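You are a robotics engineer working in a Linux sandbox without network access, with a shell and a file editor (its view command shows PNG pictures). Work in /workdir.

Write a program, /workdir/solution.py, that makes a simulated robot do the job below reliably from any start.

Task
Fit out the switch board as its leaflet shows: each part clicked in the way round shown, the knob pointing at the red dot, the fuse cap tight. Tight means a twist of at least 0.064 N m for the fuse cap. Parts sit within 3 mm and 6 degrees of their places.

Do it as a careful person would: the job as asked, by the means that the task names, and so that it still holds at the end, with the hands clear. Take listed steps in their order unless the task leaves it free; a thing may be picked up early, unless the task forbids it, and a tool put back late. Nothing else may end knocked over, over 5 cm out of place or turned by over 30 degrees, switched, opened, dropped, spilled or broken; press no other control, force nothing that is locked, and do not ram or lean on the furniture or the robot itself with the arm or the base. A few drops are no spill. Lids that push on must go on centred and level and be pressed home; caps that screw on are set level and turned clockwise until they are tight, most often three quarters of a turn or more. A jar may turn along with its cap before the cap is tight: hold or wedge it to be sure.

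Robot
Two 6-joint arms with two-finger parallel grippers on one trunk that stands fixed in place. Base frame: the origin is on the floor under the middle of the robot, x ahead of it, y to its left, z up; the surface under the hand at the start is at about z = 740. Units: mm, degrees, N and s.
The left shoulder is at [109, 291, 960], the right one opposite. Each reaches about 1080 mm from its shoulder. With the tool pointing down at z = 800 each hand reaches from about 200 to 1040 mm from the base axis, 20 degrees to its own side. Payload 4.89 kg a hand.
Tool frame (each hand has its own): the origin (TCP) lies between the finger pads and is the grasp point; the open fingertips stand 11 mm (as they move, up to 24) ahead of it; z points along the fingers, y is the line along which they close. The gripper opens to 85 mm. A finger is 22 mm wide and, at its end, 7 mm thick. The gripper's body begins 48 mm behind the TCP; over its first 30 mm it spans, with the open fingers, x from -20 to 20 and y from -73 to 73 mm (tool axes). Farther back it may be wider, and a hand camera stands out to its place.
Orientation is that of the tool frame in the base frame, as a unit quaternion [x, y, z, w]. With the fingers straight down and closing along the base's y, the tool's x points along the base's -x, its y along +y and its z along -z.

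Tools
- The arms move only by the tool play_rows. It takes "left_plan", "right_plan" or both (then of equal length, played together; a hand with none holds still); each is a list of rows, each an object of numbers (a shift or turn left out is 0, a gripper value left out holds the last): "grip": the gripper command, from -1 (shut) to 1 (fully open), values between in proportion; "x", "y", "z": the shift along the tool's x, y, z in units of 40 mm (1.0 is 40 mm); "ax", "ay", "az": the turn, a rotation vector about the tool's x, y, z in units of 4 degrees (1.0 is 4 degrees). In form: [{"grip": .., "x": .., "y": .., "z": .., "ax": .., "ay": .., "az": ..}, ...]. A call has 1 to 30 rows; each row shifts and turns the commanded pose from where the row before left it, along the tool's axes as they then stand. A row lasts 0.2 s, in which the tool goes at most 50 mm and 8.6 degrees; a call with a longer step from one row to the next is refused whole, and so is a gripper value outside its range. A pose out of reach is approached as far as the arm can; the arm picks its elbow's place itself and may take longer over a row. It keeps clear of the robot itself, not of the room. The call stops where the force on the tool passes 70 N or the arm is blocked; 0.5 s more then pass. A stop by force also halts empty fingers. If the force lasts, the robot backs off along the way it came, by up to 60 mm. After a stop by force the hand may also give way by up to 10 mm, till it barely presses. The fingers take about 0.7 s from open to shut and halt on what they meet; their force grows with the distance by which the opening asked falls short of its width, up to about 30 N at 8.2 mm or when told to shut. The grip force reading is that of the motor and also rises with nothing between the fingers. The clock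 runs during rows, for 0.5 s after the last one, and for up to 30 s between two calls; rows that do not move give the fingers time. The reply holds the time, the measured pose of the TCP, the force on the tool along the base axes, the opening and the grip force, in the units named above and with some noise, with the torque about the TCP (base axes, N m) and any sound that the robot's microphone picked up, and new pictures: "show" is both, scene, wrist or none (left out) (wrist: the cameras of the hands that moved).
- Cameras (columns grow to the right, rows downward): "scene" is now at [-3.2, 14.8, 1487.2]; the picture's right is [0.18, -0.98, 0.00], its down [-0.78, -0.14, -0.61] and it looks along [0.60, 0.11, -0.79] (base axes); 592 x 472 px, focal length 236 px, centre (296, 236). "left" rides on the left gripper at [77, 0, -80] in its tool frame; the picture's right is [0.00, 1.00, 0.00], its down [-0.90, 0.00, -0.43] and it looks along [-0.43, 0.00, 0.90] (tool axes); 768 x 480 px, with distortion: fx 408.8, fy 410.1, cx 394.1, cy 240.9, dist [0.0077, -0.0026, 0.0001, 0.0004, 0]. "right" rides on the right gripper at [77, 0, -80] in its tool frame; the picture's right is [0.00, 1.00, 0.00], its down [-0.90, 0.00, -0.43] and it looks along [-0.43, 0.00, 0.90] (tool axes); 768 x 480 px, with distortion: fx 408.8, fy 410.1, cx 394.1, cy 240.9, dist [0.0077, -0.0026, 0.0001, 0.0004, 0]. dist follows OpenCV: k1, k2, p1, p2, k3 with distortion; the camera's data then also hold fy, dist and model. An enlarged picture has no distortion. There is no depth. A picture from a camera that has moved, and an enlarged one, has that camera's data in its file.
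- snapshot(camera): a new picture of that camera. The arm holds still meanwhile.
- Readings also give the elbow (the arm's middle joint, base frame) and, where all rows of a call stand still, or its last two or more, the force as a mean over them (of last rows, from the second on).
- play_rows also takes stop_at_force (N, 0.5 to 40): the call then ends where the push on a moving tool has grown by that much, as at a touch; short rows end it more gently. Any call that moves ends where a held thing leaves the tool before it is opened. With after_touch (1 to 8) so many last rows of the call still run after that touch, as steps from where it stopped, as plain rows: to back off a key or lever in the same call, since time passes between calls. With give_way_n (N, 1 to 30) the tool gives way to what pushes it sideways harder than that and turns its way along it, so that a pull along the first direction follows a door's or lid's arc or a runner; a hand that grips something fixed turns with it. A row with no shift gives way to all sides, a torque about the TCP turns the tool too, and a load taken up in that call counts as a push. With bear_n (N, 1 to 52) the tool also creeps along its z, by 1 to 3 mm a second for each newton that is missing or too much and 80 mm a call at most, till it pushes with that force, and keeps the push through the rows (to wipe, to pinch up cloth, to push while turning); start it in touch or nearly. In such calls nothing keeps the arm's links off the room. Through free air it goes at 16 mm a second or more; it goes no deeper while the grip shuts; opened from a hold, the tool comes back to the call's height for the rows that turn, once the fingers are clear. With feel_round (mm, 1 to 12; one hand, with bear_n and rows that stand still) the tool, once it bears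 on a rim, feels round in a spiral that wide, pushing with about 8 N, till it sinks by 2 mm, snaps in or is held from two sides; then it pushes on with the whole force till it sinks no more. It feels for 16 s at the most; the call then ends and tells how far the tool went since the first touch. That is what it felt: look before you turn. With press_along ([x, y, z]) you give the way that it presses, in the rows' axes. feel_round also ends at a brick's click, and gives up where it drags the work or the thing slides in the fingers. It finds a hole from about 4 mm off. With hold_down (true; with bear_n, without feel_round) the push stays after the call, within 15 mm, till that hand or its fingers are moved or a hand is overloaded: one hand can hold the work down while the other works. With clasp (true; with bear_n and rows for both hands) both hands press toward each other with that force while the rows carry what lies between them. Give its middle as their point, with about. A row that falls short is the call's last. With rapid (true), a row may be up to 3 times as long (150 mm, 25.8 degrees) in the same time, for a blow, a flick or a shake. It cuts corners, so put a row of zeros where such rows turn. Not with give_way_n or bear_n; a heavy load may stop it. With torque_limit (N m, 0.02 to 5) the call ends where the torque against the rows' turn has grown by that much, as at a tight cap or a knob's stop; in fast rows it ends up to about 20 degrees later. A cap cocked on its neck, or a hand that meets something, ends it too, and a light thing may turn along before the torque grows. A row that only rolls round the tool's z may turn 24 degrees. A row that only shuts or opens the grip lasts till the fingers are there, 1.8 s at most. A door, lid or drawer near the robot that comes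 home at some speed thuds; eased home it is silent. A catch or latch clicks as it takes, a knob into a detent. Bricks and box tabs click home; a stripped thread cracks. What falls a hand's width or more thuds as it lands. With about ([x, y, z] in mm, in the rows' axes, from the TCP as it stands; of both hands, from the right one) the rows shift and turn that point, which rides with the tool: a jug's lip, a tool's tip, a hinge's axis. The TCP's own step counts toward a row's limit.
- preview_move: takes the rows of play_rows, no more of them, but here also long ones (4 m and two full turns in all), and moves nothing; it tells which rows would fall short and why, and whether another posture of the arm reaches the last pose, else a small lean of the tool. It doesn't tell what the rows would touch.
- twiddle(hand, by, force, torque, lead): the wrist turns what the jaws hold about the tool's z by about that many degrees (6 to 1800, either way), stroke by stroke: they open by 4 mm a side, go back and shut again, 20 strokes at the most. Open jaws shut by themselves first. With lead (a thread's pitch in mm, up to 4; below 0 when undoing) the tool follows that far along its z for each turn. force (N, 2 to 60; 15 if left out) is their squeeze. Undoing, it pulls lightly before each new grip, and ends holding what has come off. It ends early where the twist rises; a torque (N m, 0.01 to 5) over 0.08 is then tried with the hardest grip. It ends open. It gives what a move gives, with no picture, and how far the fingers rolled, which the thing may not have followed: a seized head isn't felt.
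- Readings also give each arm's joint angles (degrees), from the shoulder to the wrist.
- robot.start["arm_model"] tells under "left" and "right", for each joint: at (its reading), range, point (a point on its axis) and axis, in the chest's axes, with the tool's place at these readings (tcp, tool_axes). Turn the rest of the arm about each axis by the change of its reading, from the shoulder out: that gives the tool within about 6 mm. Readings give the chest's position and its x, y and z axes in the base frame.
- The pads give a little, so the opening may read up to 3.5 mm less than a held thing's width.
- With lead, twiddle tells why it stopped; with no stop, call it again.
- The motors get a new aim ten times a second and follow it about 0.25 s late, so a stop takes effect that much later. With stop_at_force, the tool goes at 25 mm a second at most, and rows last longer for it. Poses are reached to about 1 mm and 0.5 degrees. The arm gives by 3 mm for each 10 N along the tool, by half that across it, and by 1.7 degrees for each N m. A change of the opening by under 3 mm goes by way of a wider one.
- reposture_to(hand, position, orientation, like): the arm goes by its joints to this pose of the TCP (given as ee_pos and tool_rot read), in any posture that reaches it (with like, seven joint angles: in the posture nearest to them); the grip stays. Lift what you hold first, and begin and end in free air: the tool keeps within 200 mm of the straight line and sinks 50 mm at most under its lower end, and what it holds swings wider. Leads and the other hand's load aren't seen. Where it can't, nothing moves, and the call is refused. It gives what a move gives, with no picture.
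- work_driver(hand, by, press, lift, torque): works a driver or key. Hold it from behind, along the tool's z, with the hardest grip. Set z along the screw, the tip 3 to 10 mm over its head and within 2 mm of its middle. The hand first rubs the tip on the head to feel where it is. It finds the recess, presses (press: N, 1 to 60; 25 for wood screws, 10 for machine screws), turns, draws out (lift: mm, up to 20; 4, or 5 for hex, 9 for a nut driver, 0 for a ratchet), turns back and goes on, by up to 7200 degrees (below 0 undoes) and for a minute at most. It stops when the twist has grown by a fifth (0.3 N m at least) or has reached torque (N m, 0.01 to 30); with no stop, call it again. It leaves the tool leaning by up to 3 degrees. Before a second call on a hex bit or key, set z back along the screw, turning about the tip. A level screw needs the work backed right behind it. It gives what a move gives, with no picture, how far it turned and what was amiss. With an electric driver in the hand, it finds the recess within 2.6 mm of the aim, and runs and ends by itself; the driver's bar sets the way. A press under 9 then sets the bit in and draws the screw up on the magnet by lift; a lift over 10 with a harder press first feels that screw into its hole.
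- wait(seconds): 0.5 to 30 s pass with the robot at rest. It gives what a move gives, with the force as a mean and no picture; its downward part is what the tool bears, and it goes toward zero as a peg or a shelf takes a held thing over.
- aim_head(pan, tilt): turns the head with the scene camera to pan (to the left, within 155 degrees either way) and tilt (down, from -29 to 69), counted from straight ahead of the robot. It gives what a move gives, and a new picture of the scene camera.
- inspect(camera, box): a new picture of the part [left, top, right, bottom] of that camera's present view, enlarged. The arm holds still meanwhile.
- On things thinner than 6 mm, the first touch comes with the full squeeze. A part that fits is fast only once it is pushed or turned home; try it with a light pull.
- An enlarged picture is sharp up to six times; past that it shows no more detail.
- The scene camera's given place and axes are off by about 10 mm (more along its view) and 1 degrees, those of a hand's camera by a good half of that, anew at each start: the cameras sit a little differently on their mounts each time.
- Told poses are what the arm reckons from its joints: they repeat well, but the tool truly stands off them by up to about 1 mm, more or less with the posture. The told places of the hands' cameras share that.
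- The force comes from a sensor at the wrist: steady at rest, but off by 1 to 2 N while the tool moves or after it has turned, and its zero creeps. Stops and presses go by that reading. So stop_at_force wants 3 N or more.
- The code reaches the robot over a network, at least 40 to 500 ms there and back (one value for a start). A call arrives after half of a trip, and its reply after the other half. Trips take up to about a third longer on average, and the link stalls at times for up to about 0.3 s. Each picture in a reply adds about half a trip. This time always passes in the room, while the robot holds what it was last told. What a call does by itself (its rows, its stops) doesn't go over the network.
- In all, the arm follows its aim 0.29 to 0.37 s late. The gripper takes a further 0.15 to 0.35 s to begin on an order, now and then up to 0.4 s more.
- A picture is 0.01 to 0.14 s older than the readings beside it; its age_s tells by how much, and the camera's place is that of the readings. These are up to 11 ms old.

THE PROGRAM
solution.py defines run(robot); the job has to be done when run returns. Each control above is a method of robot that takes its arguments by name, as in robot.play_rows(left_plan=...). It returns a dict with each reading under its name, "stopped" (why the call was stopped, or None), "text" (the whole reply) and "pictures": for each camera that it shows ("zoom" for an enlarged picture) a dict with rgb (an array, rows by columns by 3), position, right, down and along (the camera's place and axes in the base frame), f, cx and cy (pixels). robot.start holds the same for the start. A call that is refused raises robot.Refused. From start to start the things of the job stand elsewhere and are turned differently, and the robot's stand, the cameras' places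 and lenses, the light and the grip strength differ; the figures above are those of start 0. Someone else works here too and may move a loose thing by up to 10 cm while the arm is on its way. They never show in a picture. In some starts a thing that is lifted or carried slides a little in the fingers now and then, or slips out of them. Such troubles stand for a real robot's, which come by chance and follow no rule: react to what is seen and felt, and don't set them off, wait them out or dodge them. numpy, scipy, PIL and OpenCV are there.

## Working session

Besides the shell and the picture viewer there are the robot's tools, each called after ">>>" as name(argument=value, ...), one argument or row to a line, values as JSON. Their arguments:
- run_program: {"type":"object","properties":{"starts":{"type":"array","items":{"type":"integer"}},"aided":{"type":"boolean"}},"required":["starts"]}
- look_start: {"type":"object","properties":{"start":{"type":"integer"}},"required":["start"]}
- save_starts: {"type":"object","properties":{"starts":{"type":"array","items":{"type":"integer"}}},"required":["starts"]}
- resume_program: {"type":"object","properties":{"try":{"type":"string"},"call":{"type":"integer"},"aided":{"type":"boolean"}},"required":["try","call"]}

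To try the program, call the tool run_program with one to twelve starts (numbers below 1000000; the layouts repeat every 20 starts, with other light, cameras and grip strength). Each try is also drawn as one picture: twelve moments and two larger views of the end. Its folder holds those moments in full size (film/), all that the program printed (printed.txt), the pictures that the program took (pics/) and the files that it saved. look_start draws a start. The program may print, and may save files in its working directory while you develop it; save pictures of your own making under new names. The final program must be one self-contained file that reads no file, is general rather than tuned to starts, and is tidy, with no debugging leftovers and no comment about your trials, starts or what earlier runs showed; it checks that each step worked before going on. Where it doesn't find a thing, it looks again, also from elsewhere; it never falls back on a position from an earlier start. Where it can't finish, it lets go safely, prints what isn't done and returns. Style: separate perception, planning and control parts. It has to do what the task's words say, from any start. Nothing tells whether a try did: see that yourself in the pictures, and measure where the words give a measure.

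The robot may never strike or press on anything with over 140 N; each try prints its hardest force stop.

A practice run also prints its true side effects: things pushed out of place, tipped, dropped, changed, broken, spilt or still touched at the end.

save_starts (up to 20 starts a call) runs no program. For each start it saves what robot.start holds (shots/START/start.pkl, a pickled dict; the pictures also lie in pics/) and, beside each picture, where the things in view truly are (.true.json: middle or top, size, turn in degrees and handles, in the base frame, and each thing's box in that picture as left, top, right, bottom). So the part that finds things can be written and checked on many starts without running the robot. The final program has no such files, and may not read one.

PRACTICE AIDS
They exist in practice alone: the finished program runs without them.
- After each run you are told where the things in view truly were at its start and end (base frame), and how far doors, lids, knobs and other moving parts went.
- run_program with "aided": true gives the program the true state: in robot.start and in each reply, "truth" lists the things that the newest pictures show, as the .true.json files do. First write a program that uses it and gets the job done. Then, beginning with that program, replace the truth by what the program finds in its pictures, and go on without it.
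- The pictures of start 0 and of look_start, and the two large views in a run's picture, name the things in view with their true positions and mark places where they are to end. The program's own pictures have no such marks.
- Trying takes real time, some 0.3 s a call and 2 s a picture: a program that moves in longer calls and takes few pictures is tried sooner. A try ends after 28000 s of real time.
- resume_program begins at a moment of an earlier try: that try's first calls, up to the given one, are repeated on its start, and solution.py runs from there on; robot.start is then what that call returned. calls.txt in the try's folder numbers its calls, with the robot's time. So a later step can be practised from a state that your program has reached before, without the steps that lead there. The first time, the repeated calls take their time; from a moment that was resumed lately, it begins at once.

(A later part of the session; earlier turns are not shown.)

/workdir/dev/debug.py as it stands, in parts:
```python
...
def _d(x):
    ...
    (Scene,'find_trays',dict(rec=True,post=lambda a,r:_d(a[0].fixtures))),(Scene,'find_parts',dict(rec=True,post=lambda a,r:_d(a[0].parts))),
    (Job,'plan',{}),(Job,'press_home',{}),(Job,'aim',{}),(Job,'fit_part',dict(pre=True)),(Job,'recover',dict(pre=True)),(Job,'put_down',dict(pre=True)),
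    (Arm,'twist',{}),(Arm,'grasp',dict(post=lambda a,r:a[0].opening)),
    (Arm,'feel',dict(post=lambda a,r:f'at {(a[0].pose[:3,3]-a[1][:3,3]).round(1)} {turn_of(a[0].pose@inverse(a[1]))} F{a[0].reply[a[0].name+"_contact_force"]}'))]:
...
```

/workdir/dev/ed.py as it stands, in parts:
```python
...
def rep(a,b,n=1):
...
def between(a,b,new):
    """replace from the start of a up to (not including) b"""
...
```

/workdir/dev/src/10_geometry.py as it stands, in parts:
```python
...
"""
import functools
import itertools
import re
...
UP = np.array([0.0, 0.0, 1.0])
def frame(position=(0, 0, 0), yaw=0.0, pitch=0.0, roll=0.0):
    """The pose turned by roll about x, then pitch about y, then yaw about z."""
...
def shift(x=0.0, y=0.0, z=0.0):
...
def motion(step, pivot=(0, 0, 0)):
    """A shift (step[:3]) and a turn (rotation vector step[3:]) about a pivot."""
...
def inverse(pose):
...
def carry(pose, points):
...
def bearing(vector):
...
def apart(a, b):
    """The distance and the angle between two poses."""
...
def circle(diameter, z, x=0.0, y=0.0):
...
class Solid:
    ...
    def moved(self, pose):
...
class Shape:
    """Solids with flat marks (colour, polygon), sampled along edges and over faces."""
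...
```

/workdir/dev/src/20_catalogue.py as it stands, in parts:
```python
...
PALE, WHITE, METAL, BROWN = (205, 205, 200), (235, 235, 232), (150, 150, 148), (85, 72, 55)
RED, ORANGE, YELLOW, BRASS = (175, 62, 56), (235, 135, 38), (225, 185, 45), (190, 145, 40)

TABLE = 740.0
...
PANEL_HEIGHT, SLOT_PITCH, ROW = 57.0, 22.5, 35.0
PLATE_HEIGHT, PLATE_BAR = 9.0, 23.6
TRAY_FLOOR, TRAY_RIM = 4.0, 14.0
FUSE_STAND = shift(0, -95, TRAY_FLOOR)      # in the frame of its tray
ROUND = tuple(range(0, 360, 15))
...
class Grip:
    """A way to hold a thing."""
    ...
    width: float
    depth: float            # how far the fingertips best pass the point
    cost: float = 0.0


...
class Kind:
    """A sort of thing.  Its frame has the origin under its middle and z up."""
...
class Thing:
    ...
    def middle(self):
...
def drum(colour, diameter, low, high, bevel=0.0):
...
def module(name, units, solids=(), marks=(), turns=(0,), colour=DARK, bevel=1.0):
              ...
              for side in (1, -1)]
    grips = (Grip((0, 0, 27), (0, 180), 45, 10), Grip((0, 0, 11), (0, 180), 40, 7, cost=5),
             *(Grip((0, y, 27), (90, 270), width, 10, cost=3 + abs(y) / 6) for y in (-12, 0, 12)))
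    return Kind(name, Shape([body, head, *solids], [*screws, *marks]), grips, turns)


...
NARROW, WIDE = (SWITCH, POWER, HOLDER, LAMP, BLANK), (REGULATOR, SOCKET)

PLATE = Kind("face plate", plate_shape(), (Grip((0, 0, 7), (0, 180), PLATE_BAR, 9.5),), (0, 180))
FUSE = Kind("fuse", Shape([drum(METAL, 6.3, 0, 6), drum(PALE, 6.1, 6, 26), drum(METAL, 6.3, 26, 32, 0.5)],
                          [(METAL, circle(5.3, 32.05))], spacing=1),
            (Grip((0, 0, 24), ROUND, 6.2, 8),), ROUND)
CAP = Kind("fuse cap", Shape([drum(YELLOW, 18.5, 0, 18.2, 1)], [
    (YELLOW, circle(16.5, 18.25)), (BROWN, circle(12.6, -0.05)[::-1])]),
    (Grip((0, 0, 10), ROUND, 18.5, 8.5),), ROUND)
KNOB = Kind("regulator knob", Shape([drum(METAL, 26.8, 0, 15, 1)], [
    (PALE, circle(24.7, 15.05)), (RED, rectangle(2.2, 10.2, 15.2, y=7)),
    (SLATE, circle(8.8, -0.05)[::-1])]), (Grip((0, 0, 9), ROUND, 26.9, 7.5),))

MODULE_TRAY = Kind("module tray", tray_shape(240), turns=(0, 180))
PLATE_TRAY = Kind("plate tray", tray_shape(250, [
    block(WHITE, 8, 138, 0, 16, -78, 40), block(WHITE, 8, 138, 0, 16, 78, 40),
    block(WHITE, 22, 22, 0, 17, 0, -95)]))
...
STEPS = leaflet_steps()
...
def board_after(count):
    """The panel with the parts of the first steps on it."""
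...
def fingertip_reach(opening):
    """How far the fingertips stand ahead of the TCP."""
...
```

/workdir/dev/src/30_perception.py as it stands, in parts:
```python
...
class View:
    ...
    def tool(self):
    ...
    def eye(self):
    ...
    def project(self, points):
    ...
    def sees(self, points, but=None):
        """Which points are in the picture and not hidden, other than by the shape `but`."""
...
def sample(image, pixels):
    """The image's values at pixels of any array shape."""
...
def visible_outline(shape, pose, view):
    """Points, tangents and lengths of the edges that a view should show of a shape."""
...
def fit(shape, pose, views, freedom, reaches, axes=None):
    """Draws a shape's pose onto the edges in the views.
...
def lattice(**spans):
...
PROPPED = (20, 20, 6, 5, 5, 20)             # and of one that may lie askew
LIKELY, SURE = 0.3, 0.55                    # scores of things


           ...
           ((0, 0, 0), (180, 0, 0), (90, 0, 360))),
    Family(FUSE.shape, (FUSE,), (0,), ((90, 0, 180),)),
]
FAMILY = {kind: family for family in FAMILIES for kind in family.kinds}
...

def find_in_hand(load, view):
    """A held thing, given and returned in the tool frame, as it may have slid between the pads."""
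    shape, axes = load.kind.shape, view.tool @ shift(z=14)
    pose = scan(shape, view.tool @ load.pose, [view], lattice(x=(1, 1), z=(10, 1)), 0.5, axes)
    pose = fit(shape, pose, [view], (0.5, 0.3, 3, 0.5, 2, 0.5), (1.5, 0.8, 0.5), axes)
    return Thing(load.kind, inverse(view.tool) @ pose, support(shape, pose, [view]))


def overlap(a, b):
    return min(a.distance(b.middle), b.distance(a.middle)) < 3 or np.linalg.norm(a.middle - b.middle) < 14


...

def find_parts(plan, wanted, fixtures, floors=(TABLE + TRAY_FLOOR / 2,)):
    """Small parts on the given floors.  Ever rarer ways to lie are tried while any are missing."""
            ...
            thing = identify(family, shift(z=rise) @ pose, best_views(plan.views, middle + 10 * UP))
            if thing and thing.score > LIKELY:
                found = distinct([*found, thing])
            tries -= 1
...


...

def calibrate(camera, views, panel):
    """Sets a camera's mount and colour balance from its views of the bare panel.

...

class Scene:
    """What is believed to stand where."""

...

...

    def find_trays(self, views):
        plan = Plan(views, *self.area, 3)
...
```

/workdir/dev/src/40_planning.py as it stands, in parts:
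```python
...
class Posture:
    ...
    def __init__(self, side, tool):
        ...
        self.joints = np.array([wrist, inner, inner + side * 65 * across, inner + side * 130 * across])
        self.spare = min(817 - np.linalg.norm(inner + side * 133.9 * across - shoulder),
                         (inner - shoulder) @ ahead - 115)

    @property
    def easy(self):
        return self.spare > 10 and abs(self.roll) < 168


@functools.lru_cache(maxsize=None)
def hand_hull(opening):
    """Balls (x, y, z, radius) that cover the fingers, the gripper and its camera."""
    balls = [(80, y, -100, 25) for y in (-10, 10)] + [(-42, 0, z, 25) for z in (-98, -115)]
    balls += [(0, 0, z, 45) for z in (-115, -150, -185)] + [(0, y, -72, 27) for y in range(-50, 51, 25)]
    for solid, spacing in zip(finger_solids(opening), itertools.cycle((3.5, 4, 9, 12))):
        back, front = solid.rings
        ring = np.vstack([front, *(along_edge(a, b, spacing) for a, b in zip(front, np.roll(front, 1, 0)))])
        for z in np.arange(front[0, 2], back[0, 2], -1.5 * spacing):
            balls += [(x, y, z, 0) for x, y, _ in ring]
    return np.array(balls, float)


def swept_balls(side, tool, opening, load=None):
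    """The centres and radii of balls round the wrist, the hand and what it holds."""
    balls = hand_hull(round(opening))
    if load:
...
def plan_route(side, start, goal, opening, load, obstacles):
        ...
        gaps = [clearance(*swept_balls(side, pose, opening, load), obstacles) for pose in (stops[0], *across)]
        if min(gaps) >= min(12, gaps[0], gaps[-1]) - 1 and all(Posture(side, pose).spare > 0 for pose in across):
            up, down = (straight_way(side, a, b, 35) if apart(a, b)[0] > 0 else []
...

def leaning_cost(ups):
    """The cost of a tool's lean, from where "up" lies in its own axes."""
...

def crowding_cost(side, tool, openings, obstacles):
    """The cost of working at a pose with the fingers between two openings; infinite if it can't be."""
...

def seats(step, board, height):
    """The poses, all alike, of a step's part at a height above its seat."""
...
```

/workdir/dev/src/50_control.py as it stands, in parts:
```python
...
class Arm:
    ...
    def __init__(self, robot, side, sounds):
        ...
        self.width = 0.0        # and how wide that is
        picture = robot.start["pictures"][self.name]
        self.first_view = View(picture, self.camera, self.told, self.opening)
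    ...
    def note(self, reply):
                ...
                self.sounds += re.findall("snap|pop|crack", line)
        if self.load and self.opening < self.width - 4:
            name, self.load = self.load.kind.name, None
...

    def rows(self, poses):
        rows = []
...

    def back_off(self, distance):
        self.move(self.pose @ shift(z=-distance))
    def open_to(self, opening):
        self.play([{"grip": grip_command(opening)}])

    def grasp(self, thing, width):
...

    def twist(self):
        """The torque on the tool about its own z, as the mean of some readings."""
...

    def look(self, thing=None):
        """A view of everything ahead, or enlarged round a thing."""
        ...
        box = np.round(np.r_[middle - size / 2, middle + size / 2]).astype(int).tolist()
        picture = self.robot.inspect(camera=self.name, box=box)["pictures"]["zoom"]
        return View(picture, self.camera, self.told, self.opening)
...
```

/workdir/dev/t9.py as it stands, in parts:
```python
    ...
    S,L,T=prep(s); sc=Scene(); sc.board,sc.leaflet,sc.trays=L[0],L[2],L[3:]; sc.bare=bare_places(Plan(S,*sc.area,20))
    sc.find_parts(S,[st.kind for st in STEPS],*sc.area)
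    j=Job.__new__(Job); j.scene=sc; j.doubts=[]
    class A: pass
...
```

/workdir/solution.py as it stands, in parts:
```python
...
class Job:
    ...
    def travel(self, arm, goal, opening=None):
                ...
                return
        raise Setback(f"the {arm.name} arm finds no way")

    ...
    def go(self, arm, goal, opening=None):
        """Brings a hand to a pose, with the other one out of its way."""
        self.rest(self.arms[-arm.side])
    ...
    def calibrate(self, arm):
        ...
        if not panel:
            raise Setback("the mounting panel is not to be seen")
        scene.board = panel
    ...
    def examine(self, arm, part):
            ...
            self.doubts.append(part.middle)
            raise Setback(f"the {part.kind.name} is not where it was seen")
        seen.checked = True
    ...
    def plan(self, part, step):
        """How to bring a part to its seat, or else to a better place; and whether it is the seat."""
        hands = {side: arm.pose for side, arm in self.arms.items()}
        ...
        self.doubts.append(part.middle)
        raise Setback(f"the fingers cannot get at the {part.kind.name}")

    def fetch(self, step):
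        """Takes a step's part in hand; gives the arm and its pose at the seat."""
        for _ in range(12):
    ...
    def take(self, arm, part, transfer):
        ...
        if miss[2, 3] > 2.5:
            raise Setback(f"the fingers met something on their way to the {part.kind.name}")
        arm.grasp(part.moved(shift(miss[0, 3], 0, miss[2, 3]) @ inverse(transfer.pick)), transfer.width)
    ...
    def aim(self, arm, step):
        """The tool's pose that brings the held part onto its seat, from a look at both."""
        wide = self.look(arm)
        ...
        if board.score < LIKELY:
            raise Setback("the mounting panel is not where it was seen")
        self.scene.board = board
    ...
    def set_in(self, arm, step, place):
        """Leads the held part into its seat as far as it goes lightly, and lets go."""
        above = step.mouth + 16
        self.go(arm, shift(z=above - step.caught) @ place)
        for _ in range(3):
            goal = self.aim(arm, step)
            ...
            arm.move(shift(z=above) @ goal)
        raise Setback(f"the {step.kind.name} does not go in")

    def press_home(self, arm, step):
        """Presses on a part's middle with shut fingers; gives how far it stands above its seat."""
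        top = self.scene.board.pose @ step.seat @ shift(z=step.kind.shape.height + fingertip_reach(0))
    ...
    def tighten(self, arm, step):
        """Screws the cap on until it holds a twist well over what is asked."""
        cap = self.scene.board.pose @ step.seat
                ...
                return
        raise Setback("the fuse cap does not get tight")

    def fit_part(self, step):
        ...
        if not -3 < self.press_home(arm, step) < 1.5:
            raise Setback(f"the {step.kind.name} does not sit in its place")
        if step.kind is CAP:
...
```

View /workdir/dev/m.png

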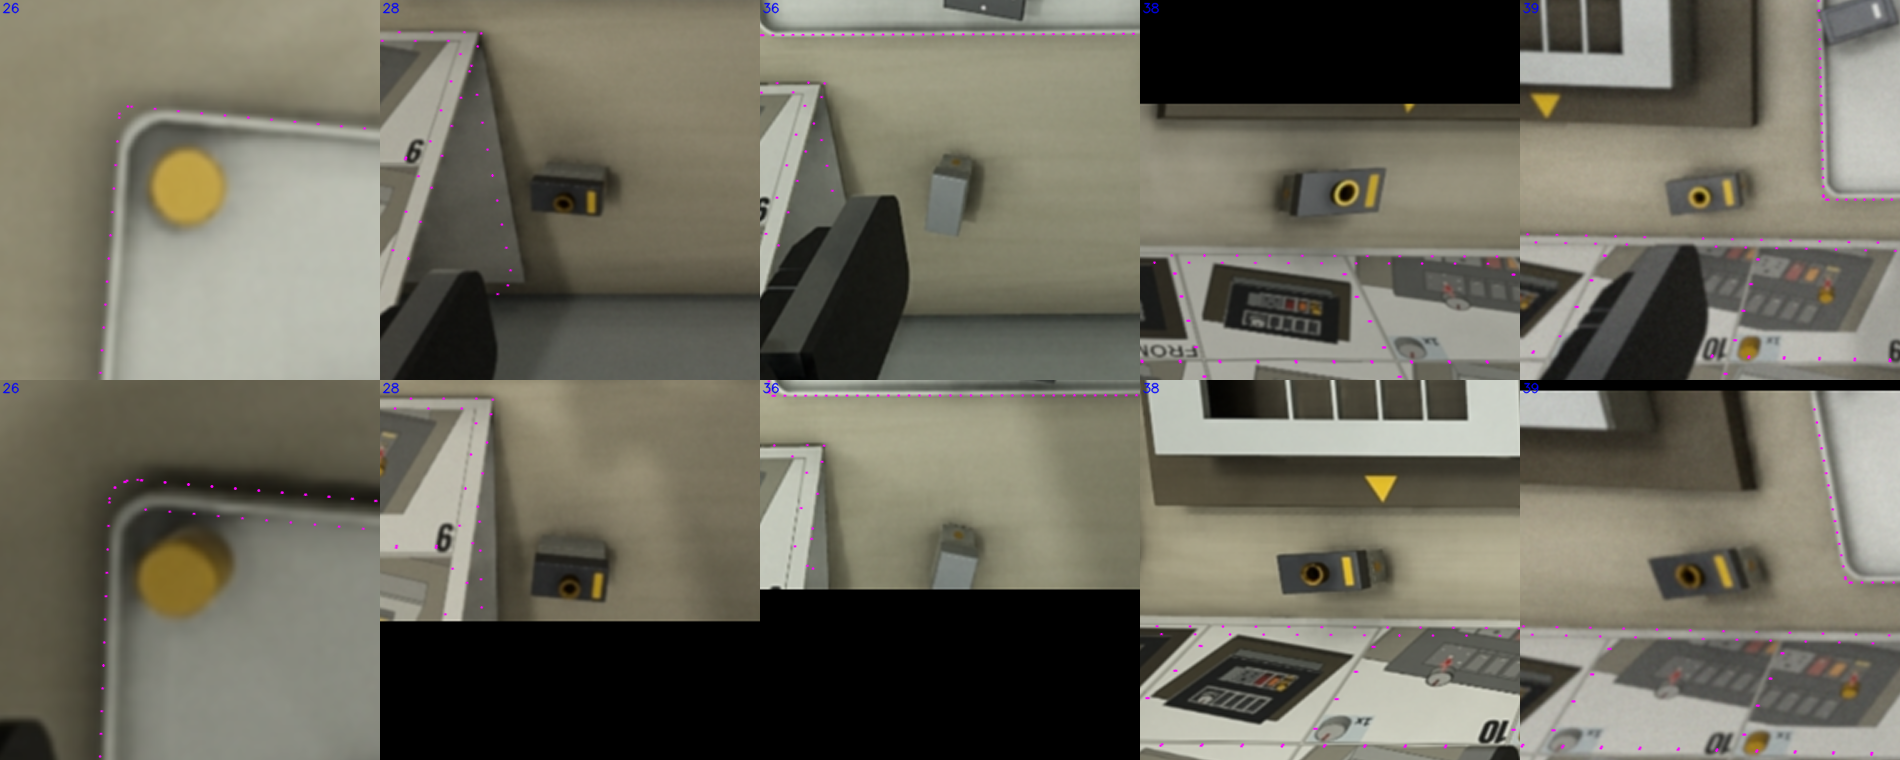

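```bash
cd /workdir && python3 - <<'P'
exec(open('dev/ed.py').read())
# ---- catalogue
rep("    depth: float            # how far the fingertips best pass the point","    depths: tuple           # how far the fingertips may pass the point, best first")
between("    grips = (Grip((0, 0, 27)","    return Kind(name, Shape([body",'''    depths = (11, 7, 4, 1)
    grips = (Grip((0, 0, 27), (0, 180), 45, depths), Grip((0, 0, 11), (0, 180), 40, depths[1:], cost=5),
             *(Grip((0, y, 27), (90, 270), width, depths, cost=3 + abs(y) / 6) for y in (-12, 0, 12)))
''')
rep("(Grip((0, 0, 7), (0, 180), PLATE_BAR, 9.5),), (0, 180))","tuple(\n    Grip((x, 0, 7), (0, 180), PLATE_BAR, (9.5, 6, 4, 2), abs(x) / 9) for x in (0, 36, -36)), (0, 180))")
rep("ROUND, 6.2, 8),)","ROUND, 6.2, (8, 5, 2.2)),)")
between('CAP = Kind("fuse cap"','KNOB = Kind','''CAP = Kind("fuse cap", Shape([drum(OCHRE, 19, 0, 18, 1)], [
    (OCHRE, circle(17, 18.05)), (BROWN, circle(12.6, -0.05)[::-1])]),
    (Grip((0, 0, 10), ROUND, 18.6, (7.5, 5, 2, -1.5)),), ROUND)
''')
rep("ROUND, 26.9, 7.5),)","ROUND, 26.9, (7, 4.5, 1.5, -2)),)")
rep("RED, ORANGE, YELLOW, BRASS = (175, 62, 56), (235, 135, 38), (225, 185, 45), (190, 145, 40)",
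    "RED, ORANGE, YELLOW = (175, 62, 56), (235, 135, 38), (225, 185, 45)\nOCHRE, BRASS = (190, 152, 36), (190, 145, 40)")
# ---- planning
between("        self.spare = min(817","@functools.lru_cache(maxsize=None)\ndef hand_hull",'''        # How far it is from being stretched out, folded up, at the trunk or at the other arm.
        self.spare = min(817 - np.linalg.norm(inner + side * 133.9 * across - shoulder),
                         (inner - shoulder) @ ahead - 140, self.joints[:, 0].min() - 180,
                         10 * (side * self.heading + 58))
        self.cramped = tool[2, 2] > -0.6 and 55 < self.roll < 135     # the camera at the forearm

    @property
    def easy(self):
        return self.spare > 10 and abs(self.roll) < 168 and not self.cramped


''')
rep("all(Posture(side, pose).spare > 0 for pose in across)","all(Posture(side, pose).spare > -5 for pose in across)")
between("@functools.lru_cache(maxsize=None)\ndef grasps","def leaning_cost",'''@functools.lru_cache(maxsize=None)
def grasps(kind):
    """The sides from which a thing can be held: their grips, and the tool's poses in its frame."""
    ways = [(grip, hand_pose(grip.point, yaw, pitch) @ shift(z=-fingertip_reach(grip.width)))
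            for grip in kind.grips for yaw in grip.yaws for pitch in range(-180, 180, 15)]
    return [grip for grip, _ in ways], np.array([hold for _, hold in ways])


def grip_offsets(grip):
    """The (cost, shift of the tool, room between the fingers) of a grip's variants, best first."""
    return sorted(((0.35 * (grip.depths[0] - depth + abs(aside)) + price, shift(aside, 0, depth), room)
                   for depth in grip.depths for aside in (0, 4, -4, 8, -8)
                   for room, price in ((12, 0), (6, 0.7))), key=lambda offset: offset[0])


''')
between("def crowding_cost","def seats(",'''def approachable(side, tool, obstacles):
    """Whether the arm and the gripper's body, if not the fingers, get to about a pose."""
    hover = tool @ shift(z=-HOVER)
    if not all(Posture(side, pose).easy for pose in (tool, hover, shift(z=50) @ hover)):
        return False
    centres, radii = swept_balls(side, tool, 0)
    return clearance(centres[radii > 0], radii[radii > 0], obstacles, 1) > -5


def crowding_cost(side, tool, openings, obstacles):
    """The cost of working at a pose with the fingers between two openings; infinite if it can't be."""
    balls = [swept_balls(side, tool, openings[0]), swept_balls(side, tool, openings[1]),
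             swept_balls(side, tool @ shift(z=-HOVER), openings[1])]
    centres, radii = map(np.concatenate, zip(*balls))
    if clearance(centres, radii, obstacles, 1) < 0.6:
        return np.inf
    return 0.8 * (4 - clearance(centres + 2.5 * UP, radii, obstacles, 4))


@dataclass
class Transfer:
    """How a hand takes a thing, and where it will stand when the thing is at its goal."""
    cost: float
    side: int
    width: float
    opening: float
    hold: np.ndarray        # the tool's pose in the frame of the thing, once the fingers are shut
    pick: np.ndarray
    place: np.ndarray


def plan_placing(side, tool, hold, width, goals, obstacles, bound=np.inf):
    """The cost and the tool's pose for the easiest of some goals of a held thing."""
    places = goals @ hold
    costs = leaning_cost(places[:, 2, :3]) + np.linalg.norm(places[:, :3, 0] - tool[:3, 0], axis=1) / 50
    distances = np.linalg.norm(places[:, :3, 3] - tool[:3, 3], axis=1)
    costs += (distances - distances.min()) / 500
    best, start = (np.inf, None), Posture(side, tool)
    for i in np.argsort(costs)[:min(150, (costs < bound).sum())]:
        cost = costs[i] + rolling_cost(start, Posture(side, places[i]))
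        if cost < bound - 0.2 and approachable(side, places[i], obstacles):
            cost += crowding_cost(side, places[i], (width, width + RELEASE), obstacles)
            if cost < bound:
                best, bound = (cost, places[i]), cost
    return best


def plan_transfer(thing, goals, hands, obstacles, bound=25.0):
    """The easiest way for a hand, of {side: pose}, to bring a thing to one of the goals; or None.

    Where it must, the hand comes aslant, and the thing squares itself as the fingers shut.
    """
    grips, holds = grasps(thing.kind)
    placing = leaning_cost(np.unique(goals[:, 2, :3].round(2), axis=0) @ holds[:, :3, :3]).min(1)
    ways = {side: np.linalg.norm(pose[:3, 3] - thing.middle) / 500 - side * thing.middle[1] / 400
            for side, pose in hands.items()}
    options = []
    for slant, side in itertools.product((0, 12, -12), hands):
        picks = thing.pose @ holds @ motion((0, 0, 0, slant, 0, 0), (0, 0, 22))
        costs = (leaning_cost(picks[:, 2, :3]) + [grip.cost for grip in grips] + abs(slant) / 4
                 + ways[side] - min(ways.values()))
        start = Posture(side, hands[side])
        options += [(costs[i] + rolling_cost(start, Posture(side, picks[i])), side, i, picks[i])
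                    for i in np.flatnonzero(costs + placing < bound)]
    best, effort = None, 2500
    for base, side, i, pick in sorted(options, key=lambda option: option[0] + placing[option[2]]):
        if base + placing[i] > bound - 0.2 or effort < 0:
            break
        width = grips[i].width
        for price, offset, room in grip_offsets(grips[i]) if approachable(side, pick, obstacles) else ():
            if base + price + placing[i] > bound - 0.2:
                break
            cost = base + price + crowding_cost(side, pick @ offset, (width, width + room), obstacles)
            effort -= 1 if best is None else 10
            if cost + placing[i] < bound:
                effort -= 10
                rest, place = plan_placing(side, pick, holds[i] @ offset, width, goals, obstacles, bound - cost)
                if place is not None:
                    bound = cost + rest
                    best = Transfer(bound, side, width, width + room, holds[i] @ offset, pick @ offset, place)
    return best


''')
# ---- perception: calibration and the scene
between("def calibrate(camera","class Scene:",'''def sight_panel(view, panel, span):
    """Points of the bare panel's top and their pixels, found within a span of its place; or None."""
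    shape = panel.kind.shape
    if view.sees(carry(panel.pose, shape.points), but=shape).mean() < 0.5:
        return None
    steps = lattice(x=(span, 2), y=(span, 2), z=(span - 4, 5), rz=(span / 8, 1.5))
    pose = fit(shape, scan(shape, panel.pose, [view], steps, 2), [view], (9, 9, 9, 2, 2, 3), (3, 2, 1, 0.6, 0.6))
    points = visible_outline(shape, pose, view)[0]
    points = points[carry(inverse(pose), points)[:, 2] > PANEL_HEIGHT - 1][::4]
    if len(points) < 30 or support(shape, pose, [view]) < 0.65:
        return None
    return view, carry(inverse(pose), points), view.project(points)


def solve_mount(camera, sightings, panel):
    """Sets a camera's mount so that its sightings agree; gives the panel and the misses in pixels."""
    def placed(x):
        return frame((*(panel.pose[:2, 3] + x[6:8]), TABLE), bearing(panel.pose[:3, 0]) + x[8])

    def misses(x):
        camera.mount = motion(x[:6])
        return [(view.project(carry(placed(x), points)) - pixels).ravel() / np.sqrt(len(points))
                for view, points, pixels in sightings]

    x = least_squares(lambda x: np.concatenate([*misses(x), x[:3] / 16, x[3:6] / 2]), np.zeros(9)).x
    return Thing(panel.kind, placed(x)), [np.linalg.norm(miss) for miss in misses(x)]


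def calibrate(camera, views, panel, span):
    """Sets a camera's mount and colour balance from its views of the bare panel.

    Gives the panel, or None where the views do not agree.
    """
    sightings = list(filter(None, (sight_panel(view, panel, span) for view in views)))
    while len(sightings) >= 3:
        placed, misses = solve_mount(camera, sightings, panel)
        if max(misses) < 3:
            bar = carry(placed.pose, [(along, 0, PANEL_HEIGHT) for along in range(-60, 61, 10)])
            grey = np.median(np.vstack([sample(view.image, view.project(bar[view.sees(bar + UP)]))
                                        for view, _, _ in sightings]), axis=0)
            camera.balance = grey.mean() / grey
            return placed
        del sightings[np.argmax(misses)]
    camera.mount = np.eye(4)
    return None


''')
between("    def find_trays(self",None,'''    def find_board(self, views, kind):
        """Follows the board if it has not moved far, or else looks for it all over the table."""
        for view in views:
            view.covers = []
        near = self.board and best_views(views, self.board.middle)
        board = track(self.board, near) if near else None
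        if not board or board.score < 0.45:
            board = find_large(kind, Plan(views, *self.area, 4), TABLE)
        if board and board.score > LIKELY:
            self.board = board

    def find_plate(self, views, floors=(TABLE + 16,)):
        for view in views:
            view.covers = [self.leaflet]
        plan = Plan(views, *self.area, 3)
        plates = [find_large(PLATE, plan, floor, PROPPED, [self.board] if floor < TABLE + PANEL_HEIGHT else [])
                  for floor in floors]
        plates = [plate for plate in plates if plate and plate.score > LIKELY]
        if plates:
            self.parts = [part for part in self.parts if part.kind is not PLATE] + distinct(plates)[:1]

    def find_trays(self, views):
        for view in views:
            view.covers = [thing for thing in self.fixtures if thing not in self.trays]
        plan, plates = Plan(views, *self.area, 3), [part for part in self.parts if part.kind is PLATE]
        first = find_large(MODULE_TRAY, plan, TABLE, others=[self.board, *plates])
        second = first and find_large(PLATE_TRAY, plan, TABLE, others=[self.board, first])
        self.trays = [tray for tray in (first, second) if tray and tray.score > LIKELY]
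        self.bare = bare_places(Plan(views, *self.area, 20))

    def find_parts(self, views, wanted, low, high, floors=(LOW_FLOOR,), least=LIKELY):
        """Replaces the small parts between two corners by those that the views show; gives these."""
        low, high = np.maximum(low, self.area[0]), np.minimum(high, self.area[1])
        for view in views:
            view.covers = self.fixtures
        sought = [kind for kind in wanted if kind is not FUSE or kind is wanted[0]]
        found = find_parts(Plan(views, low - 30, high + 30, 1.5), sought, self.fixtures, floors, least)
        if FUSE in wanted and not any(thing.kind is FUSE for thing in found):
            found += [Thing(FUSE, tray.pose @ FUSE_STAND, SURE) for tray in self.trays if tray.kind is PLATE_TRAY]

        def within(thing):
            return thing.kind is not PLATE and (low <= thing.middle[:2]).all() and (thing.middle[:2] <= high).all()

        found = list(filter(within, found))
        self.parts = found + [part for part in self.parts if not within(part) and (
            part.kind is PLATE or not any(overlap(part, thing) for thing in found))]
        return found
''')
rep("def find_parts(plan, wanted, fixtures, floors=(TABLE + TRAY_FLOOR / 2,)):","def find_parts(plan, wanted, fixtures, floors, least):")
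rep("            if thing and thing.score > LIKELY:\n                found = distinct","            if thing and thing.score > least:\n                found = distinct")
rep("LIKELY, SURE = 0.3, 0.55                    # scores of things","LIKELY, SURE = 0.3, 0.55                    # scores of things\nLOW_FLOOR = TABLE + TRAY_FLOOR / 2          # stands for the table and the trays alike")
rep("((90, 0, 180),)),\n]","((90, 0, 180), (0, 0, 0))),\n]")
between("def find_in_hand(","def overlap(",'''def find_in_hand(load, view):
    """A held thing, given and returned in the tool frame, as it may have slid between the pads."""
    shape, axes = load.kind.shape, view.tool @ shift(z=14)
    spin = 4 if load.kind is KNOB else 0.5
    pose = scan(shape, view.tool @ load.pose, [view], lattice(z=(12, 0.5)), 0.6)
    pose = fit(shape, pose, [view], (0.3, 0.3, 3, 0.5, 2, spin), (1.5, 0.8, 0.5), axes)
    return Thing(load.kind, inverse(view.tool) @ pose, support(shape, pose, [view]))


''')
# ---- control
between("        if self.load and self.opening < self.width - 4:","    def rows(",'''        if self.load and abs(self.opening - self.width) > 4:
            name, self.width = self.load.kind.name, self.opening
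            self.load = self.load.moved(shift(z=12)) if self.opening > 3 else None
            raise Setback(f"the {name} slipped from the grip")

    def call(self, tool, **arguments):
        try:
            return getattr(self.robot, tool)(**arguments)
        except self.robot.Refused as refusal:
            raise Setback(f"{tool} was refused: {refusal}") from refusal

    def play(self, rows, **options):
        """Plays rows; gives the reason why they were stopped, or None."""
        for first in range(0, len(rows), 30):
            self.note(self.call("play_rows", **{f"{self.name}_plan": rows[first:first + 30]}, **options))
            if self.reply["stopped"]:
                break
        return self.reply["stopped"]

''')
between("    def twist(self):","    def look(self, thing",'''    def screw(self, torque, lead):
        """Turns what is between the fingers clockwise; gives the angle, and whether it met the torque."""
        self.open_to(0)
        self.note(self.call("twiddle", hand=self.name, by=720, force=20, torque=torque, lead=lead))
        return abs(self.reply["fingers rolled"]), "torque asked" in (self.reply["stopped"] or "")

    def holds_twist(self, torque):
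        """Whether what is between the fingers withstands a clockwise torque within a few degrees."""
        self.open_to(0)
        stopped = self.play([{"az": 0.3}] * 8, torque_limit=torque)
        self.release()
        return "torque" in (stopped or "")

''')
rep('self.robot.inspect(camera=self.name, box=box)','self.call("inspect", camera=self.name, box=box)')
P
cat > dev/src/60_job.py <<'P'
# =============================================================================
# The job
# =============================================================================

TIGHT = 0.064               # N m
THREAD_PITCH = 2.0
CLOSE, WIDE_VIEW = 210, 340  # distances from which a hand looks
PROBES = [(0, 0)] + [radius * np.array([np.cos(angle), np.sin(angle)])
                     for radius, first in ((1.4, 0), (2.6, np.pi / 4))
                     for angle in first + np.arange(4) * np.pi / 2]


class Job:
    def __init__(self, robot):
        self.sounds = []
        self.arms = {side: Arm(robot, side, self.sounds) for side in (RIGHT, LEFT)}
        self.busy = self.arms[RIGHT]    # the arm that was last sent somewhere
        self.scene = Scene()
        self.done = 0                   # how many of the steps
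        self.unheard = 0                # snaps of parts that proved to be home without one
        self.surveys = 0
        self.doubts = []                # places where the present step's part was sought in vain

    # ---- moving and looking

    def travel(self, arm, goal, opening=None):
        for _ in range(3):
            route = plan_route(arm.side, arm.pose, goal, max(arm.opening, opening or 0),
                               arm.load, self.scene.obstacles())
            if route is None:
                break
            if arm.follow(route, opening) and apart(arm.pose, goal)[0] < 12:
                if opening is not None and abs(arm.opening - opening) > 2:
                    arm.open_to(opening)
                return
        raise Setback(f"the {arm.name} arm finds no way")

    def rest(self, arm):
        if apart(arm.pose, rest_pose(arm.side))[0] > 30:
            self.travel(arm, rest_pose(arm.side))

    def go(self, arm, goal, opening=None):
        """Brings a hand to a pose, with the other one out of its way."""
        self.rest(self.arms[-arm.side])
        self.busy = arm
        self.travel(arm, goal, opening)

    def look(self, arm, thing=None):
        view = arm.look(thing)
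        view.covers = self.scene.fixtures + ([arm.held] if arm.load else [])
        return view

    def look_from(self, arm, poses):
        views = []
        for pose in poses:
            self.go(arm, pose, WIDE_OPEN)
            views.append(self.look(arm))
        return views

    def look_round(self, point, distance):
        """Views of a point from several sides, by the hand that has the most of them."""
        poses = {side: viewpoints(side, point, distance, self.scene.obstacles()) for side in self.arms}
        side = max(poses, key=lambda side: (len(poses[side]), side * point[1] + 150 * (side == self.busy.side)))
        return self.look_from(self.arms[side], poses[side])

    def survey(self):
        self.surveys += 1
        return [view for arm in self.arms.values()
                for view in self.look_from(arm, survey_poses(arm.side, self.surveys - 1))]

    def calibrate(self, arm, views):
        """Learns a hand's errors from views of the bare panel and a touch on it; gives the panel."""
        scene, camera = self.scene, arm.camera
        top = carry(scene.board.pose, (0, 0, PANEL_HEIGHT))
        far = viewpoints(arm.side, top + (0, arm.side * 130, 0), 380, scene.obstacles())
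        near = viewpoints(arm.side, top, CLOSE, scene.obstacles())
        views += self.look_from(arm, far[::-1] + near)
        own = [view for view in views if view.camera is camera]
        panel = calibrate(camera, own, scene.board, 24)
        if panel:
            touch = hand_pose(carry(panel.pose, (0, 0, PANEL_HEIGHT + fingertip_reach(0))), arm.yaw)
            self.go(arm, shift(z=22) @ touch, 0)
            if arm.feel(shift(z=-8) @ touch, 5) and abs(arm.pose[2, 3] - touch[2, 3]) < 5:
                camera.level = shift(z=touch[2, 3] - arm.pose[2, 3]) @ camera.level
            panel = calibrate(camera, own, panel, 8)
        if not panel:
            raise Setback("the mounting panel is not to be seen")
        return panel

    def get_bearings(self):
        scene, views = self.scene, self.survey()
        scene.leaflet, scene.board = find_leaflet(views), None
        scene.find_board(views, board_after(0))
        if not scene.board:
            raise Setback("the mounting panel is not to be seen")
        scene.board = self.calibrate(self.arms[LEFT], views)
        panel, camera = self.calibrate(self.arms[RIGHT], views), self.arms[RIGHT].camera
        camera.level = shift(*(scene.board.middle - panel.middle)) @ camera.level
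        scene.leaflet = find_leaflet(views)
        scene.find_plate(views)
        scene.find_trays(views)
        scene.find_parts(views, self.wanted, *scene.area)

    # ---- finding parts

    @property
    def wanted(self):
        return [step.kind for step in STEPS[self.done:]]

    def search_near(self, point):
        """Looks anew at the surroundings of a point, on the board as well as beside it."""
        scene, floors = self.scene, (LOW_FLOOR,)
        views = self.look_round(np.r_[point[:2], TABLE + 20], WIDE_VIEW)
        if not views:
            return
        if np.linalg.norm((point - scene.board.middle)[:2]) < 250:
            scene.find_board(views, board_after(self.done))
            floors += BOARD_FLOORS
        if self.wanted[0] is PLATE:
            scene.find_plate(views, (TABLE + 16, *floors))
        else:
            scene.find_parts(views, self.wanted, point[:2] - 150, point[:2] + 150, floors)

    def inspect(self, part):
        """Replaces a doubtful part, and what lies round it, by what close views show."""
        views, place = self.look_round(part.middle, CLOSE), part.middle[:2]
        floors = {LOW_FLOOR, max(LOW_FLOOR, floor_under(place, self.scene.fixtures) - 2)}
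        found = self.scene.find_parts(views, self.wanted, place - 55, place + 55, floors, PLAUSIBLE) if views else [part]
        for thing in found:
            thing.checked = True

    def likeliest(self, kind):
        """The loose part that is most likely of a kind, or may turn out to be; or None."""
        def merit(part):
            better = sum(other.kind is part.kind and other.score > part.score for other in self.scene.parts)
            spare = better >= self.wanted.count(part.kind)
            if part.kind is kind:
                chance = 0.6 + min(part.score, 0.7) - 0.2 * (part.tilt > 20)
            elif PLATE in (kind, part.kind) or part.kind is FUSE:
                chance = 0
            elif part.tilt > 20 and FAMILY[part.kind] is FAMILY[kind]:
                chance = 0.2 + min(part.score, 0.7)
            else:
                chance = 0 if part.checked else 0.25 * (part.score < SURE) + 0.25 * spare
            doubts = sum(np.linalg.norm(part.middle - place) < 12 for place in self.doubts)
            return chance - 0.45 * doubts - np.linalg.norm(part.middle - self.scene.board.middle) / 1e4

        return max((part for part in self.scene.parts if merit(part) > 0.1), key=merit, default=None)

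    def locate(self, kind):
        """A part that is fairly sure to be of a kind, or must be stood up to tell."""
        for surveyed in (False, True):
            while part := self.likeliest(kind):
                if part.checked or kind is PLATE or (part.kind is kind and part.score >= SURE and part.tilt < 20):
                    return part
                self.inspect(part)
            if not surveyed:
                views = self.survey()
                if kind is PLATE:
                    self.scene.find_plate(views, (LOW_FLOOR, *BOARD_FLOORS))
                self.scene.find_parts(views, self.wanted, *self.scene.area)
        raise Setback(f"no {kind.name} is to be found")

    def examine(self, arm, part):
        """A part as the hand that hovers over it sees it."""
        view = self.look(arm, part)
        seen = track(part, [view], PROPPED) if part.kind is PLATE else identify(FAMILY[part.kind], part.pose, [view])
        self.scene.parts.remove(part)
        if not seen or seen.score < (SURE if part.kind is PLATE else LIKELY):
            self.doubts.append(part.middle)
            raise Setback(f"the {part.kind.name} is not where it was seen")
        seen.checked = seen.score > PLAUSIBLE or part.checked
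        self.scene.parts.append(seen)
        return seen

    # ---- taking parts

    def plan(self, part, step):
        """How to bring a part to its seat, or else to a better place; and whether it is the seat."""
        hands = {side: arm.pose for side, arm in self.arms.items()}
        obstacles = self.scene.obstacles(but=part)
        if part.kind is step.kind and (part.tilt < 20 or part.kind in (FUSE, PLATE)):
            transfer = plan_transfer(part, seats(step, self.scene.board, step.caught), hands, obstacles)
            if transfer:
                return transfer, True
        for pitch in (0, 88):
            transfer = plan_transfer(part, resting_places(part.kind, self.scene, pitch), hands, obstacles)
            if transfer:
                return transfer, False
        self.doubts.append(part.middle)
        self.inspect(part)
        raise Setback(f"the fingers cannot get at the {part.kind.name}")

    def fetch(self, step):
        """Takes a step's part in hand; gives the arm and its pose at the seat."""
        for _ in range(10):
            part = self.locate(step.kind)
            transfer, _ = self.plan(part, step)
            arm = self.arms[transfer.side]
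            self.go(arm, transfer.pick @ shift(z=-HOVER), transfer.opening)
            part = self.examine(arm, part)
            if not part.checked or (part.kind is not step.kind and part.tilt < 20):
                continue
            transfer, direct = self.plan(part, step)
            arm, hover = self.arms[transfer.side], transfer.pick @ shift(z=-HOVER)
            if max(apart(arm.pose, hover)) > 15:
                self.go(arm, hover, transfer.opening)
                transfer.pick = shift(*(self.examine(arm, part).middle - part.middle)) @ transfer.pick
            self.take(arm, self.scene.parts[-1], transfer)
            if direct:
                return arm, transfer.place
            self.put_down(arm, transfer.place)
        raise Setback(f"the {step.kind.name} cannot be got hold of")

    def take(self, arm, part, transfer):
        if abs(arm.opening - transfer.opening) > 2:
            arm.open_to(transfer.opening)
        arm.move(transfer.pick @ shift(z=-28))
        for _ in range(2):
            if not arm.feel(transfer.pick, 5, stride=4):
                break
        miss = inverse(arm.pose) @ transfer.pick
        if miss[2, 3] > 2.5:
            raise Setback(f"the fingers met something on their way to the {part.kind.name}")
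        arm.grasp(Thing(part.kind, shift(miss[0, 3], 0, miss[2, 3]) @ inverse(transfer.hold)), transfer.width)
        self.scene.parts.remove(part)
        arm.move(shift(z=24) @ arm.pose, stride=10)

    def put_down(self, arm, place):
        self.go(arm, shift(z=20) @ place)
        arm.feel(shift(z=-25) @ place, 5)
        held = arm.held
        lowest = carry(held.pose, held.kind.shape.corners)[:, 2].min()
        self.scene.parts.append(Thing(held.kind, shift(z=TABLE - lowest) @ held.pose, PLAUSIBLE))
        arm.release()
        arm.back_off(HOVER)

    # ---- fitting parts

    def aim(self, arm, step):
        """The tool's pose that brings the held part onto its seat, from a look at both."""
        wide = self.look(arm)
        close = wide if step.kind is PLATE else self.look(arm, arm.held)
        load = find_in_hand(arm.load, close)
        if load.score > PLAUSIBLE:
            arm.load = load
        wide.covers = close.covers = [arm.held]
        board = track(self.scene.board, [wide, close])
        if board.score < PLAUSIBLE:
            raise Setback("the mounting panel is not where it was seen")
        self.scene.board = board
        goals = seats(step, board, 0) @ inverse(arm.load.pose)
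        return min(goals, key=lambda goal: apart(goal, arm.pose)[1])

    def set_in(self, arm, step, place):
        """Leads the held part into its seat as far as it goes lightly, and lets go.

        Where it lands on the rim, it tries again a little to each side.
        """
        above = step.mouth + 16
        self.go(arm, shift(z=above - step.caught) @ place)
        for offset in PROBES:
            goal = shift(*offset) @ self.aim(arm, step)
            arm.move(shift(z=step.mouth + 9) @ goal)
            arm.move(shift(z=step.mouth + 3) @ goal)
            for force in (6, 10):
                arm.feel(shift(z=-3) @ goal, force)
                if arm.pose[2, 3] - goal[2, 3] < step.caught:
                    arm.release()
                    return
            arm.move(shift(z=above) @ goal)
        raise Setback(f"the {step.kind.name} does not go in")

    def clicks_missing(self):
        """How many parts, the present one included, were not heard to snap in and stay."""
        due = sum(step.clicks for step in STEPS[:self.done + 1]) - self.unheard
        return due - self.sounds.count("snap") + self.sounds.count("pop")

    def press(self, arm, step):
        """Presses on a part's middle with shut fingers; gives how far it stands above its seat."""
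        top = self.scene.board.pose @ step.seat @ shift(z=step.kind.shape.height + fingertip_reach(0))
        turns = (0, 180) if step.kind is PLATE else (0, 90, 180, 270) if step.kind in NARROW else ROUND
        goals = [top @ frame(yaw=turn) @ DOWN for turn in turns]
        goal = min(goals, key=lambda goal: (not approachable(arm.side, goal, self.scene.obstacles()),
                                            apart(goal, arm.pose)[1]))
        above = shift(z=step.caught + 6) @ goal
        if apart(arm.pose, above)[1] > 10 or np.linalg.norm((arm.pose - above)[:2, 3]) > 15:
            arm.back_off(25)
            self.go(arm, above, 0)
        else:
            arm.back_off(max(0.0, above[2, 3] - arm.pose[2, 3]))
            arm.open_to(0)
        for force in step.force * np.array([1, 1, 1.5, 1.5]):
            arm.move(shift(z=-3) @ above)
            arm.feel(shift(z=-force / 2) @ goal, force)
            proud = arm.pose[2, 3] - goal[2, 3]
            if proud < -4 or (proud < 1 and self.clicks_missing() <= 0):
                break
            if step.kind is PLATE and proud > 2:
                arm.rub()
        arm.move(above)
        return proud

    def press_home(self, arm, step):
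        if not -3 < self.press(arm, step) < (4 if step.kind is CAP else 1.5):
            raise Setback(f"the {step.kind.name} does not sit in its place")
        for earlier in reversed(STEPS[:self.done] if PLATE in self.wanted else ()):
            if self.clicks_missing() > 0 and "pop" in self.sounds:
                self.press(arm, earlier)
        self.unheard += self.clicks_missing()

    def tighten(self, arm, step):
        """Screws the cap on until it holds a twist well over what is asked."""
        def over_cap(height):
            return hand_pose(carry(self.scene.board.pose @ step.seat, (0, 0, height + fingertip_reach(19))), arm.yaw)

        turned = 0.0
        arm.open_to(29)
        for _ in range(4):
            arm.move(over_cap(14))
            arm.move(over_cap(7.5))
            angle, met = arm.screw(2 * TIGHT, THREAD_PITCH)
            turned += angle
            arm.move(over_cap(5) @ frame(yaw=-12))
            if met and turned > 180 and arm.holds_twist(1.7 * TIGHT):
                arm.back_off(25)
                return
        raise Setback("the fuse cap does not get tight")

    def check_pointer(self, arm, step):
        """Makes sure that the knob points at the red dot."""
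        arm.open_to(WIDE_OPEN)
        arm.back_off(20)
        views = [self.look(arm), self.look(arm, Thing(KNOB, self.scene.board.pose @ step.seat))]
        seat = track(self.scene.board, views).pose @ step.seat
        knob = identify(FAMILY[KNOB], seat, views[1:])
        if knob and knob.score > PLAUSIBLE and apart(knob.pose, seat)[1] > 3.5:
            self.scene.parts.append(Thing(KNOB, knob.pose, checked=True))
            return False
        return True

    def fit_part(self, step):
        for _ in range(3):
            arm, place = self.fetch(step)
            self.set_in(arm, step, place)
            self.press_home(arm, step)
            if step.kind is CAP:
                self.tighten(arm, step)
            if step.kind is not KNOB or self.check_pointer(arm, step):
                return
        raise Setback("the knob does not point at the red dot")

    # ---- the whole

    def free_hand(self, arm):
        """Puts down what a hand holds, or lets go of what it touches."""
        if arm.load:
            for pitch, rise in itertools.product((0, 88), (1, 5, 15)):
                goals = shift(z=rise) @ resting_places(arm.load.kind, self.scene, pitch)
                _, place = plan_placing(arm.side, arm.pose, inverse(arm.load.pose), arm.width, goals,
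                                        self.scene.obstacles())
                if place is not None:
                    self.put_down(arm, place)
                    return
        if arm.squeezing:
            arm.release()
        if arm.fingertips[2] < TRAVEL_HEIGHT:
            arm.back_off(30)

    def recover(self):
        """Frees the hand and looks at the place where things went wrong."""
        point = self.busy.fingertips
        self.free_hand(self.busy)
        if self.scene.parts or self.done:
            self.search_near(point)

    def persist(self, action, *arguments, attempts):
        for attempt in range(attempts):
            try:
                if attempt:
                    self.recover()
                return action(*arguments)
            except Setback:
                if attempt == attempts - 1:
                    raise

    def carry_out(self):
        self.persist(self.get_bearings, attempts=3)
        for step in STEPS:
            self.persist(self.fit_part, step, attempts=7)
            self.done, self.doubts = self.done + 1, []
            self.scene.board = Thing(board_after(self.done), self.scene.board.pose)

    def withdraw(self):
        for arm in (self.busy, self.arms[-self.busy.side]):
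            for action in (self.free_hand, self.rest):
                with contextlib.suppress(Setback):
                    action(arm)


def run(robot):
    job = Job(robot)
    try:
        job.carry_out()
    except Setback as setback:
        print(f"Stopped because {setback}. Not fitted: {', '.join(kind.name for kind in job.wanted)}.")
    finally:
        job.withdraw()
P
python3 - <<'P'
exec(open('dev/ed.py').read())
rep("import functools\n","import contextlib\nimport functools\n")
rep("LIKELY, SURE = 0.3, 0.55                    # scores of things","LIKELY, PLAUSIBLE, SURE = 0.3, 0.42, 0.55   # scores of things")
rep("# stands for the table and the trays alike","# stands for the table and the trays alike\nBOARD_FLOORS = tuple(TABLE + height for height in (20, PANEL_HEIGHT, PANEL_HEIGHT + 10))")
rep('''    @property
    def fingertips(self):''','''    @property
    def yaw(self):
        return bearing(-self.pose[:3, 0])

    @property
    def fingertips(self):''')
rep('''        self.play([{"grip": grip_command(opening)}])
''','''        self.squeezing = opening == 0
        self.play([{"grip": grip_command(opening)}])
''')
rep('''        picture = robot.start["pictures"]''','''        self.squeezing = False
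        picture = robot.start["pictures"]''')
rep('''    def back_off(self''','''    def rub(self):
        """Leans on what the tool touches and circles outward, so that a part on a rim drops in."""
        turns = np.linspace(0.3, 2.3, 28)
        self.play(self.rows([shift(*carry(frame(yaw=360 * turn), (min(7, 6 * turn), 0, -3))) @ self.pose
                             for turn in turns]))

    def back_off(self''')
rep("(Job,'press_home',{})","(Job,'press',{}),(Job,'check_pointer',{}),(Job,'inspect',dict(pre=True)),(Scene,'find_plate',dict(rec=True,post=lambda a,r:_d([p for p in a[0].parts if p.kind is PLATE]))),(Scene,'find_board',dict(rec=True,post=lambda a,r:_d(a[0].board)))")
rep("(Arm,'twist',{})","(Arm,'screw',{}),(Arm,'holds_twist',{}),(Arm,'rub',{})")
P
sed -i 's/sc.find_parts(S,/sc.parts=[L[1]]; sc.find_parts(S,/; s/j.doubts=\[\]/j.doubts=[]; j.inspect=lambda p:None/' dev/t9.py
(python3 dev/t9.py 26 28 31 34 36 > /tmp/o1 2>&1 & python3 dev/t9.py 24 38 39 37 22 > /tmp/o2 2>&1; wait); cat /tmp/o1 /tmp/o2
```

```text
26 vp[3, 3]  L0.3 L0.2 L0.2 L0.8 L0.3 L0.5 L0.4 L0.2 L0.7 L0.2 R0.6 R0.1 R3.3(fuse ca w18.6 t0 1s) R0.8
28 vp[3, 3]  L0.5 L0.7 L2.7(light s w45 t0 0s) L0.2 L0.7 L0.0 L13.8(fuse ho w22.0 t19 0s) L0.4 L0.7 L0.7 R2.9(face pl w23.6 t4 0s) R0.1 R0.3 R0.5
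31 vp[3, 3]  L0.7 L1.4 L0.3 L13.3(light s w45 t41 0s)->[385. 301.] L1.3 L1.3 L0.5 L0.8 L4.0(power s w45 t0 0s) L0.2 L0.7 R0.9 R0.2 R0.3 R1.3
34 vp[3, 3]  L0.7 L0.9 L0.6 L0.2 L0.8 L2.2(indicat w45 t4 7s)->[497. -14.] L13.4(indicat w45 t43 0s)->[ 466. -114.] L0.2 L1.1 L1.6 L3.1(blank m w45 t15 0s) L0.7 R2.7(face pl w23.6 t2 0s) R0.1 R0.4 R0.1
36 vp[3, 3]  L1.0 L1.1 L1.1 L3.6(light s w45 t0 0s) L0.5 L0.8 L1.0 L0.7 L5.9(blank m w22.0 t15 0s) L0.7 R0.7 R0.1 R0.6 R0.4
24 vp[3, 3]  L0.4 L0.2 L0.1 L0.5 R2.2(fan reg w45 t0 0s) L5.8(indicat w22.0 t15 0s) L1.1 L0.1 L0.3 L0.0 R0.4 R0.1 R0.3 R0.1
38 vp[3, 3]  L1.0 L0.2 L0.4 L0.8 L0.6 L0.8 L0.7 L0.2 L0.7 L0.7 R0.5 R0.1 R0.3 R0.3
39 vp[3, 3]  L0.5 L0.2 L0.7 L13.1(light s w45 t41 0s)->[471.  73.] L1.0 L0.7 L0.2 L0.4->[465.  42.] L0.4 L1.0 L0.5 L0.2 R0.4 R0.1 R1.9 R1.8
37 vp[3, 3]  L0.5 L0.2 L0.8 L0.1 L6.1(fan reg w45 t30 0s) L0.1 L1.2 L0.2 L0.7 L0.6 R2.5(face pl w23.6 t1 0s) R0.1 R0.3 R0.4
22 vp[3, 3]  L0.9 L1.6 L4.3(light s w45 t0 0s) L0.8 L0.8 L0.7 L0.8 L0.5 L0.6 L1.2 R3.0(face pl w23.6 t2 0s) R0.1 R1.0 R4.5(regulat w26.9 t0 1s)
```

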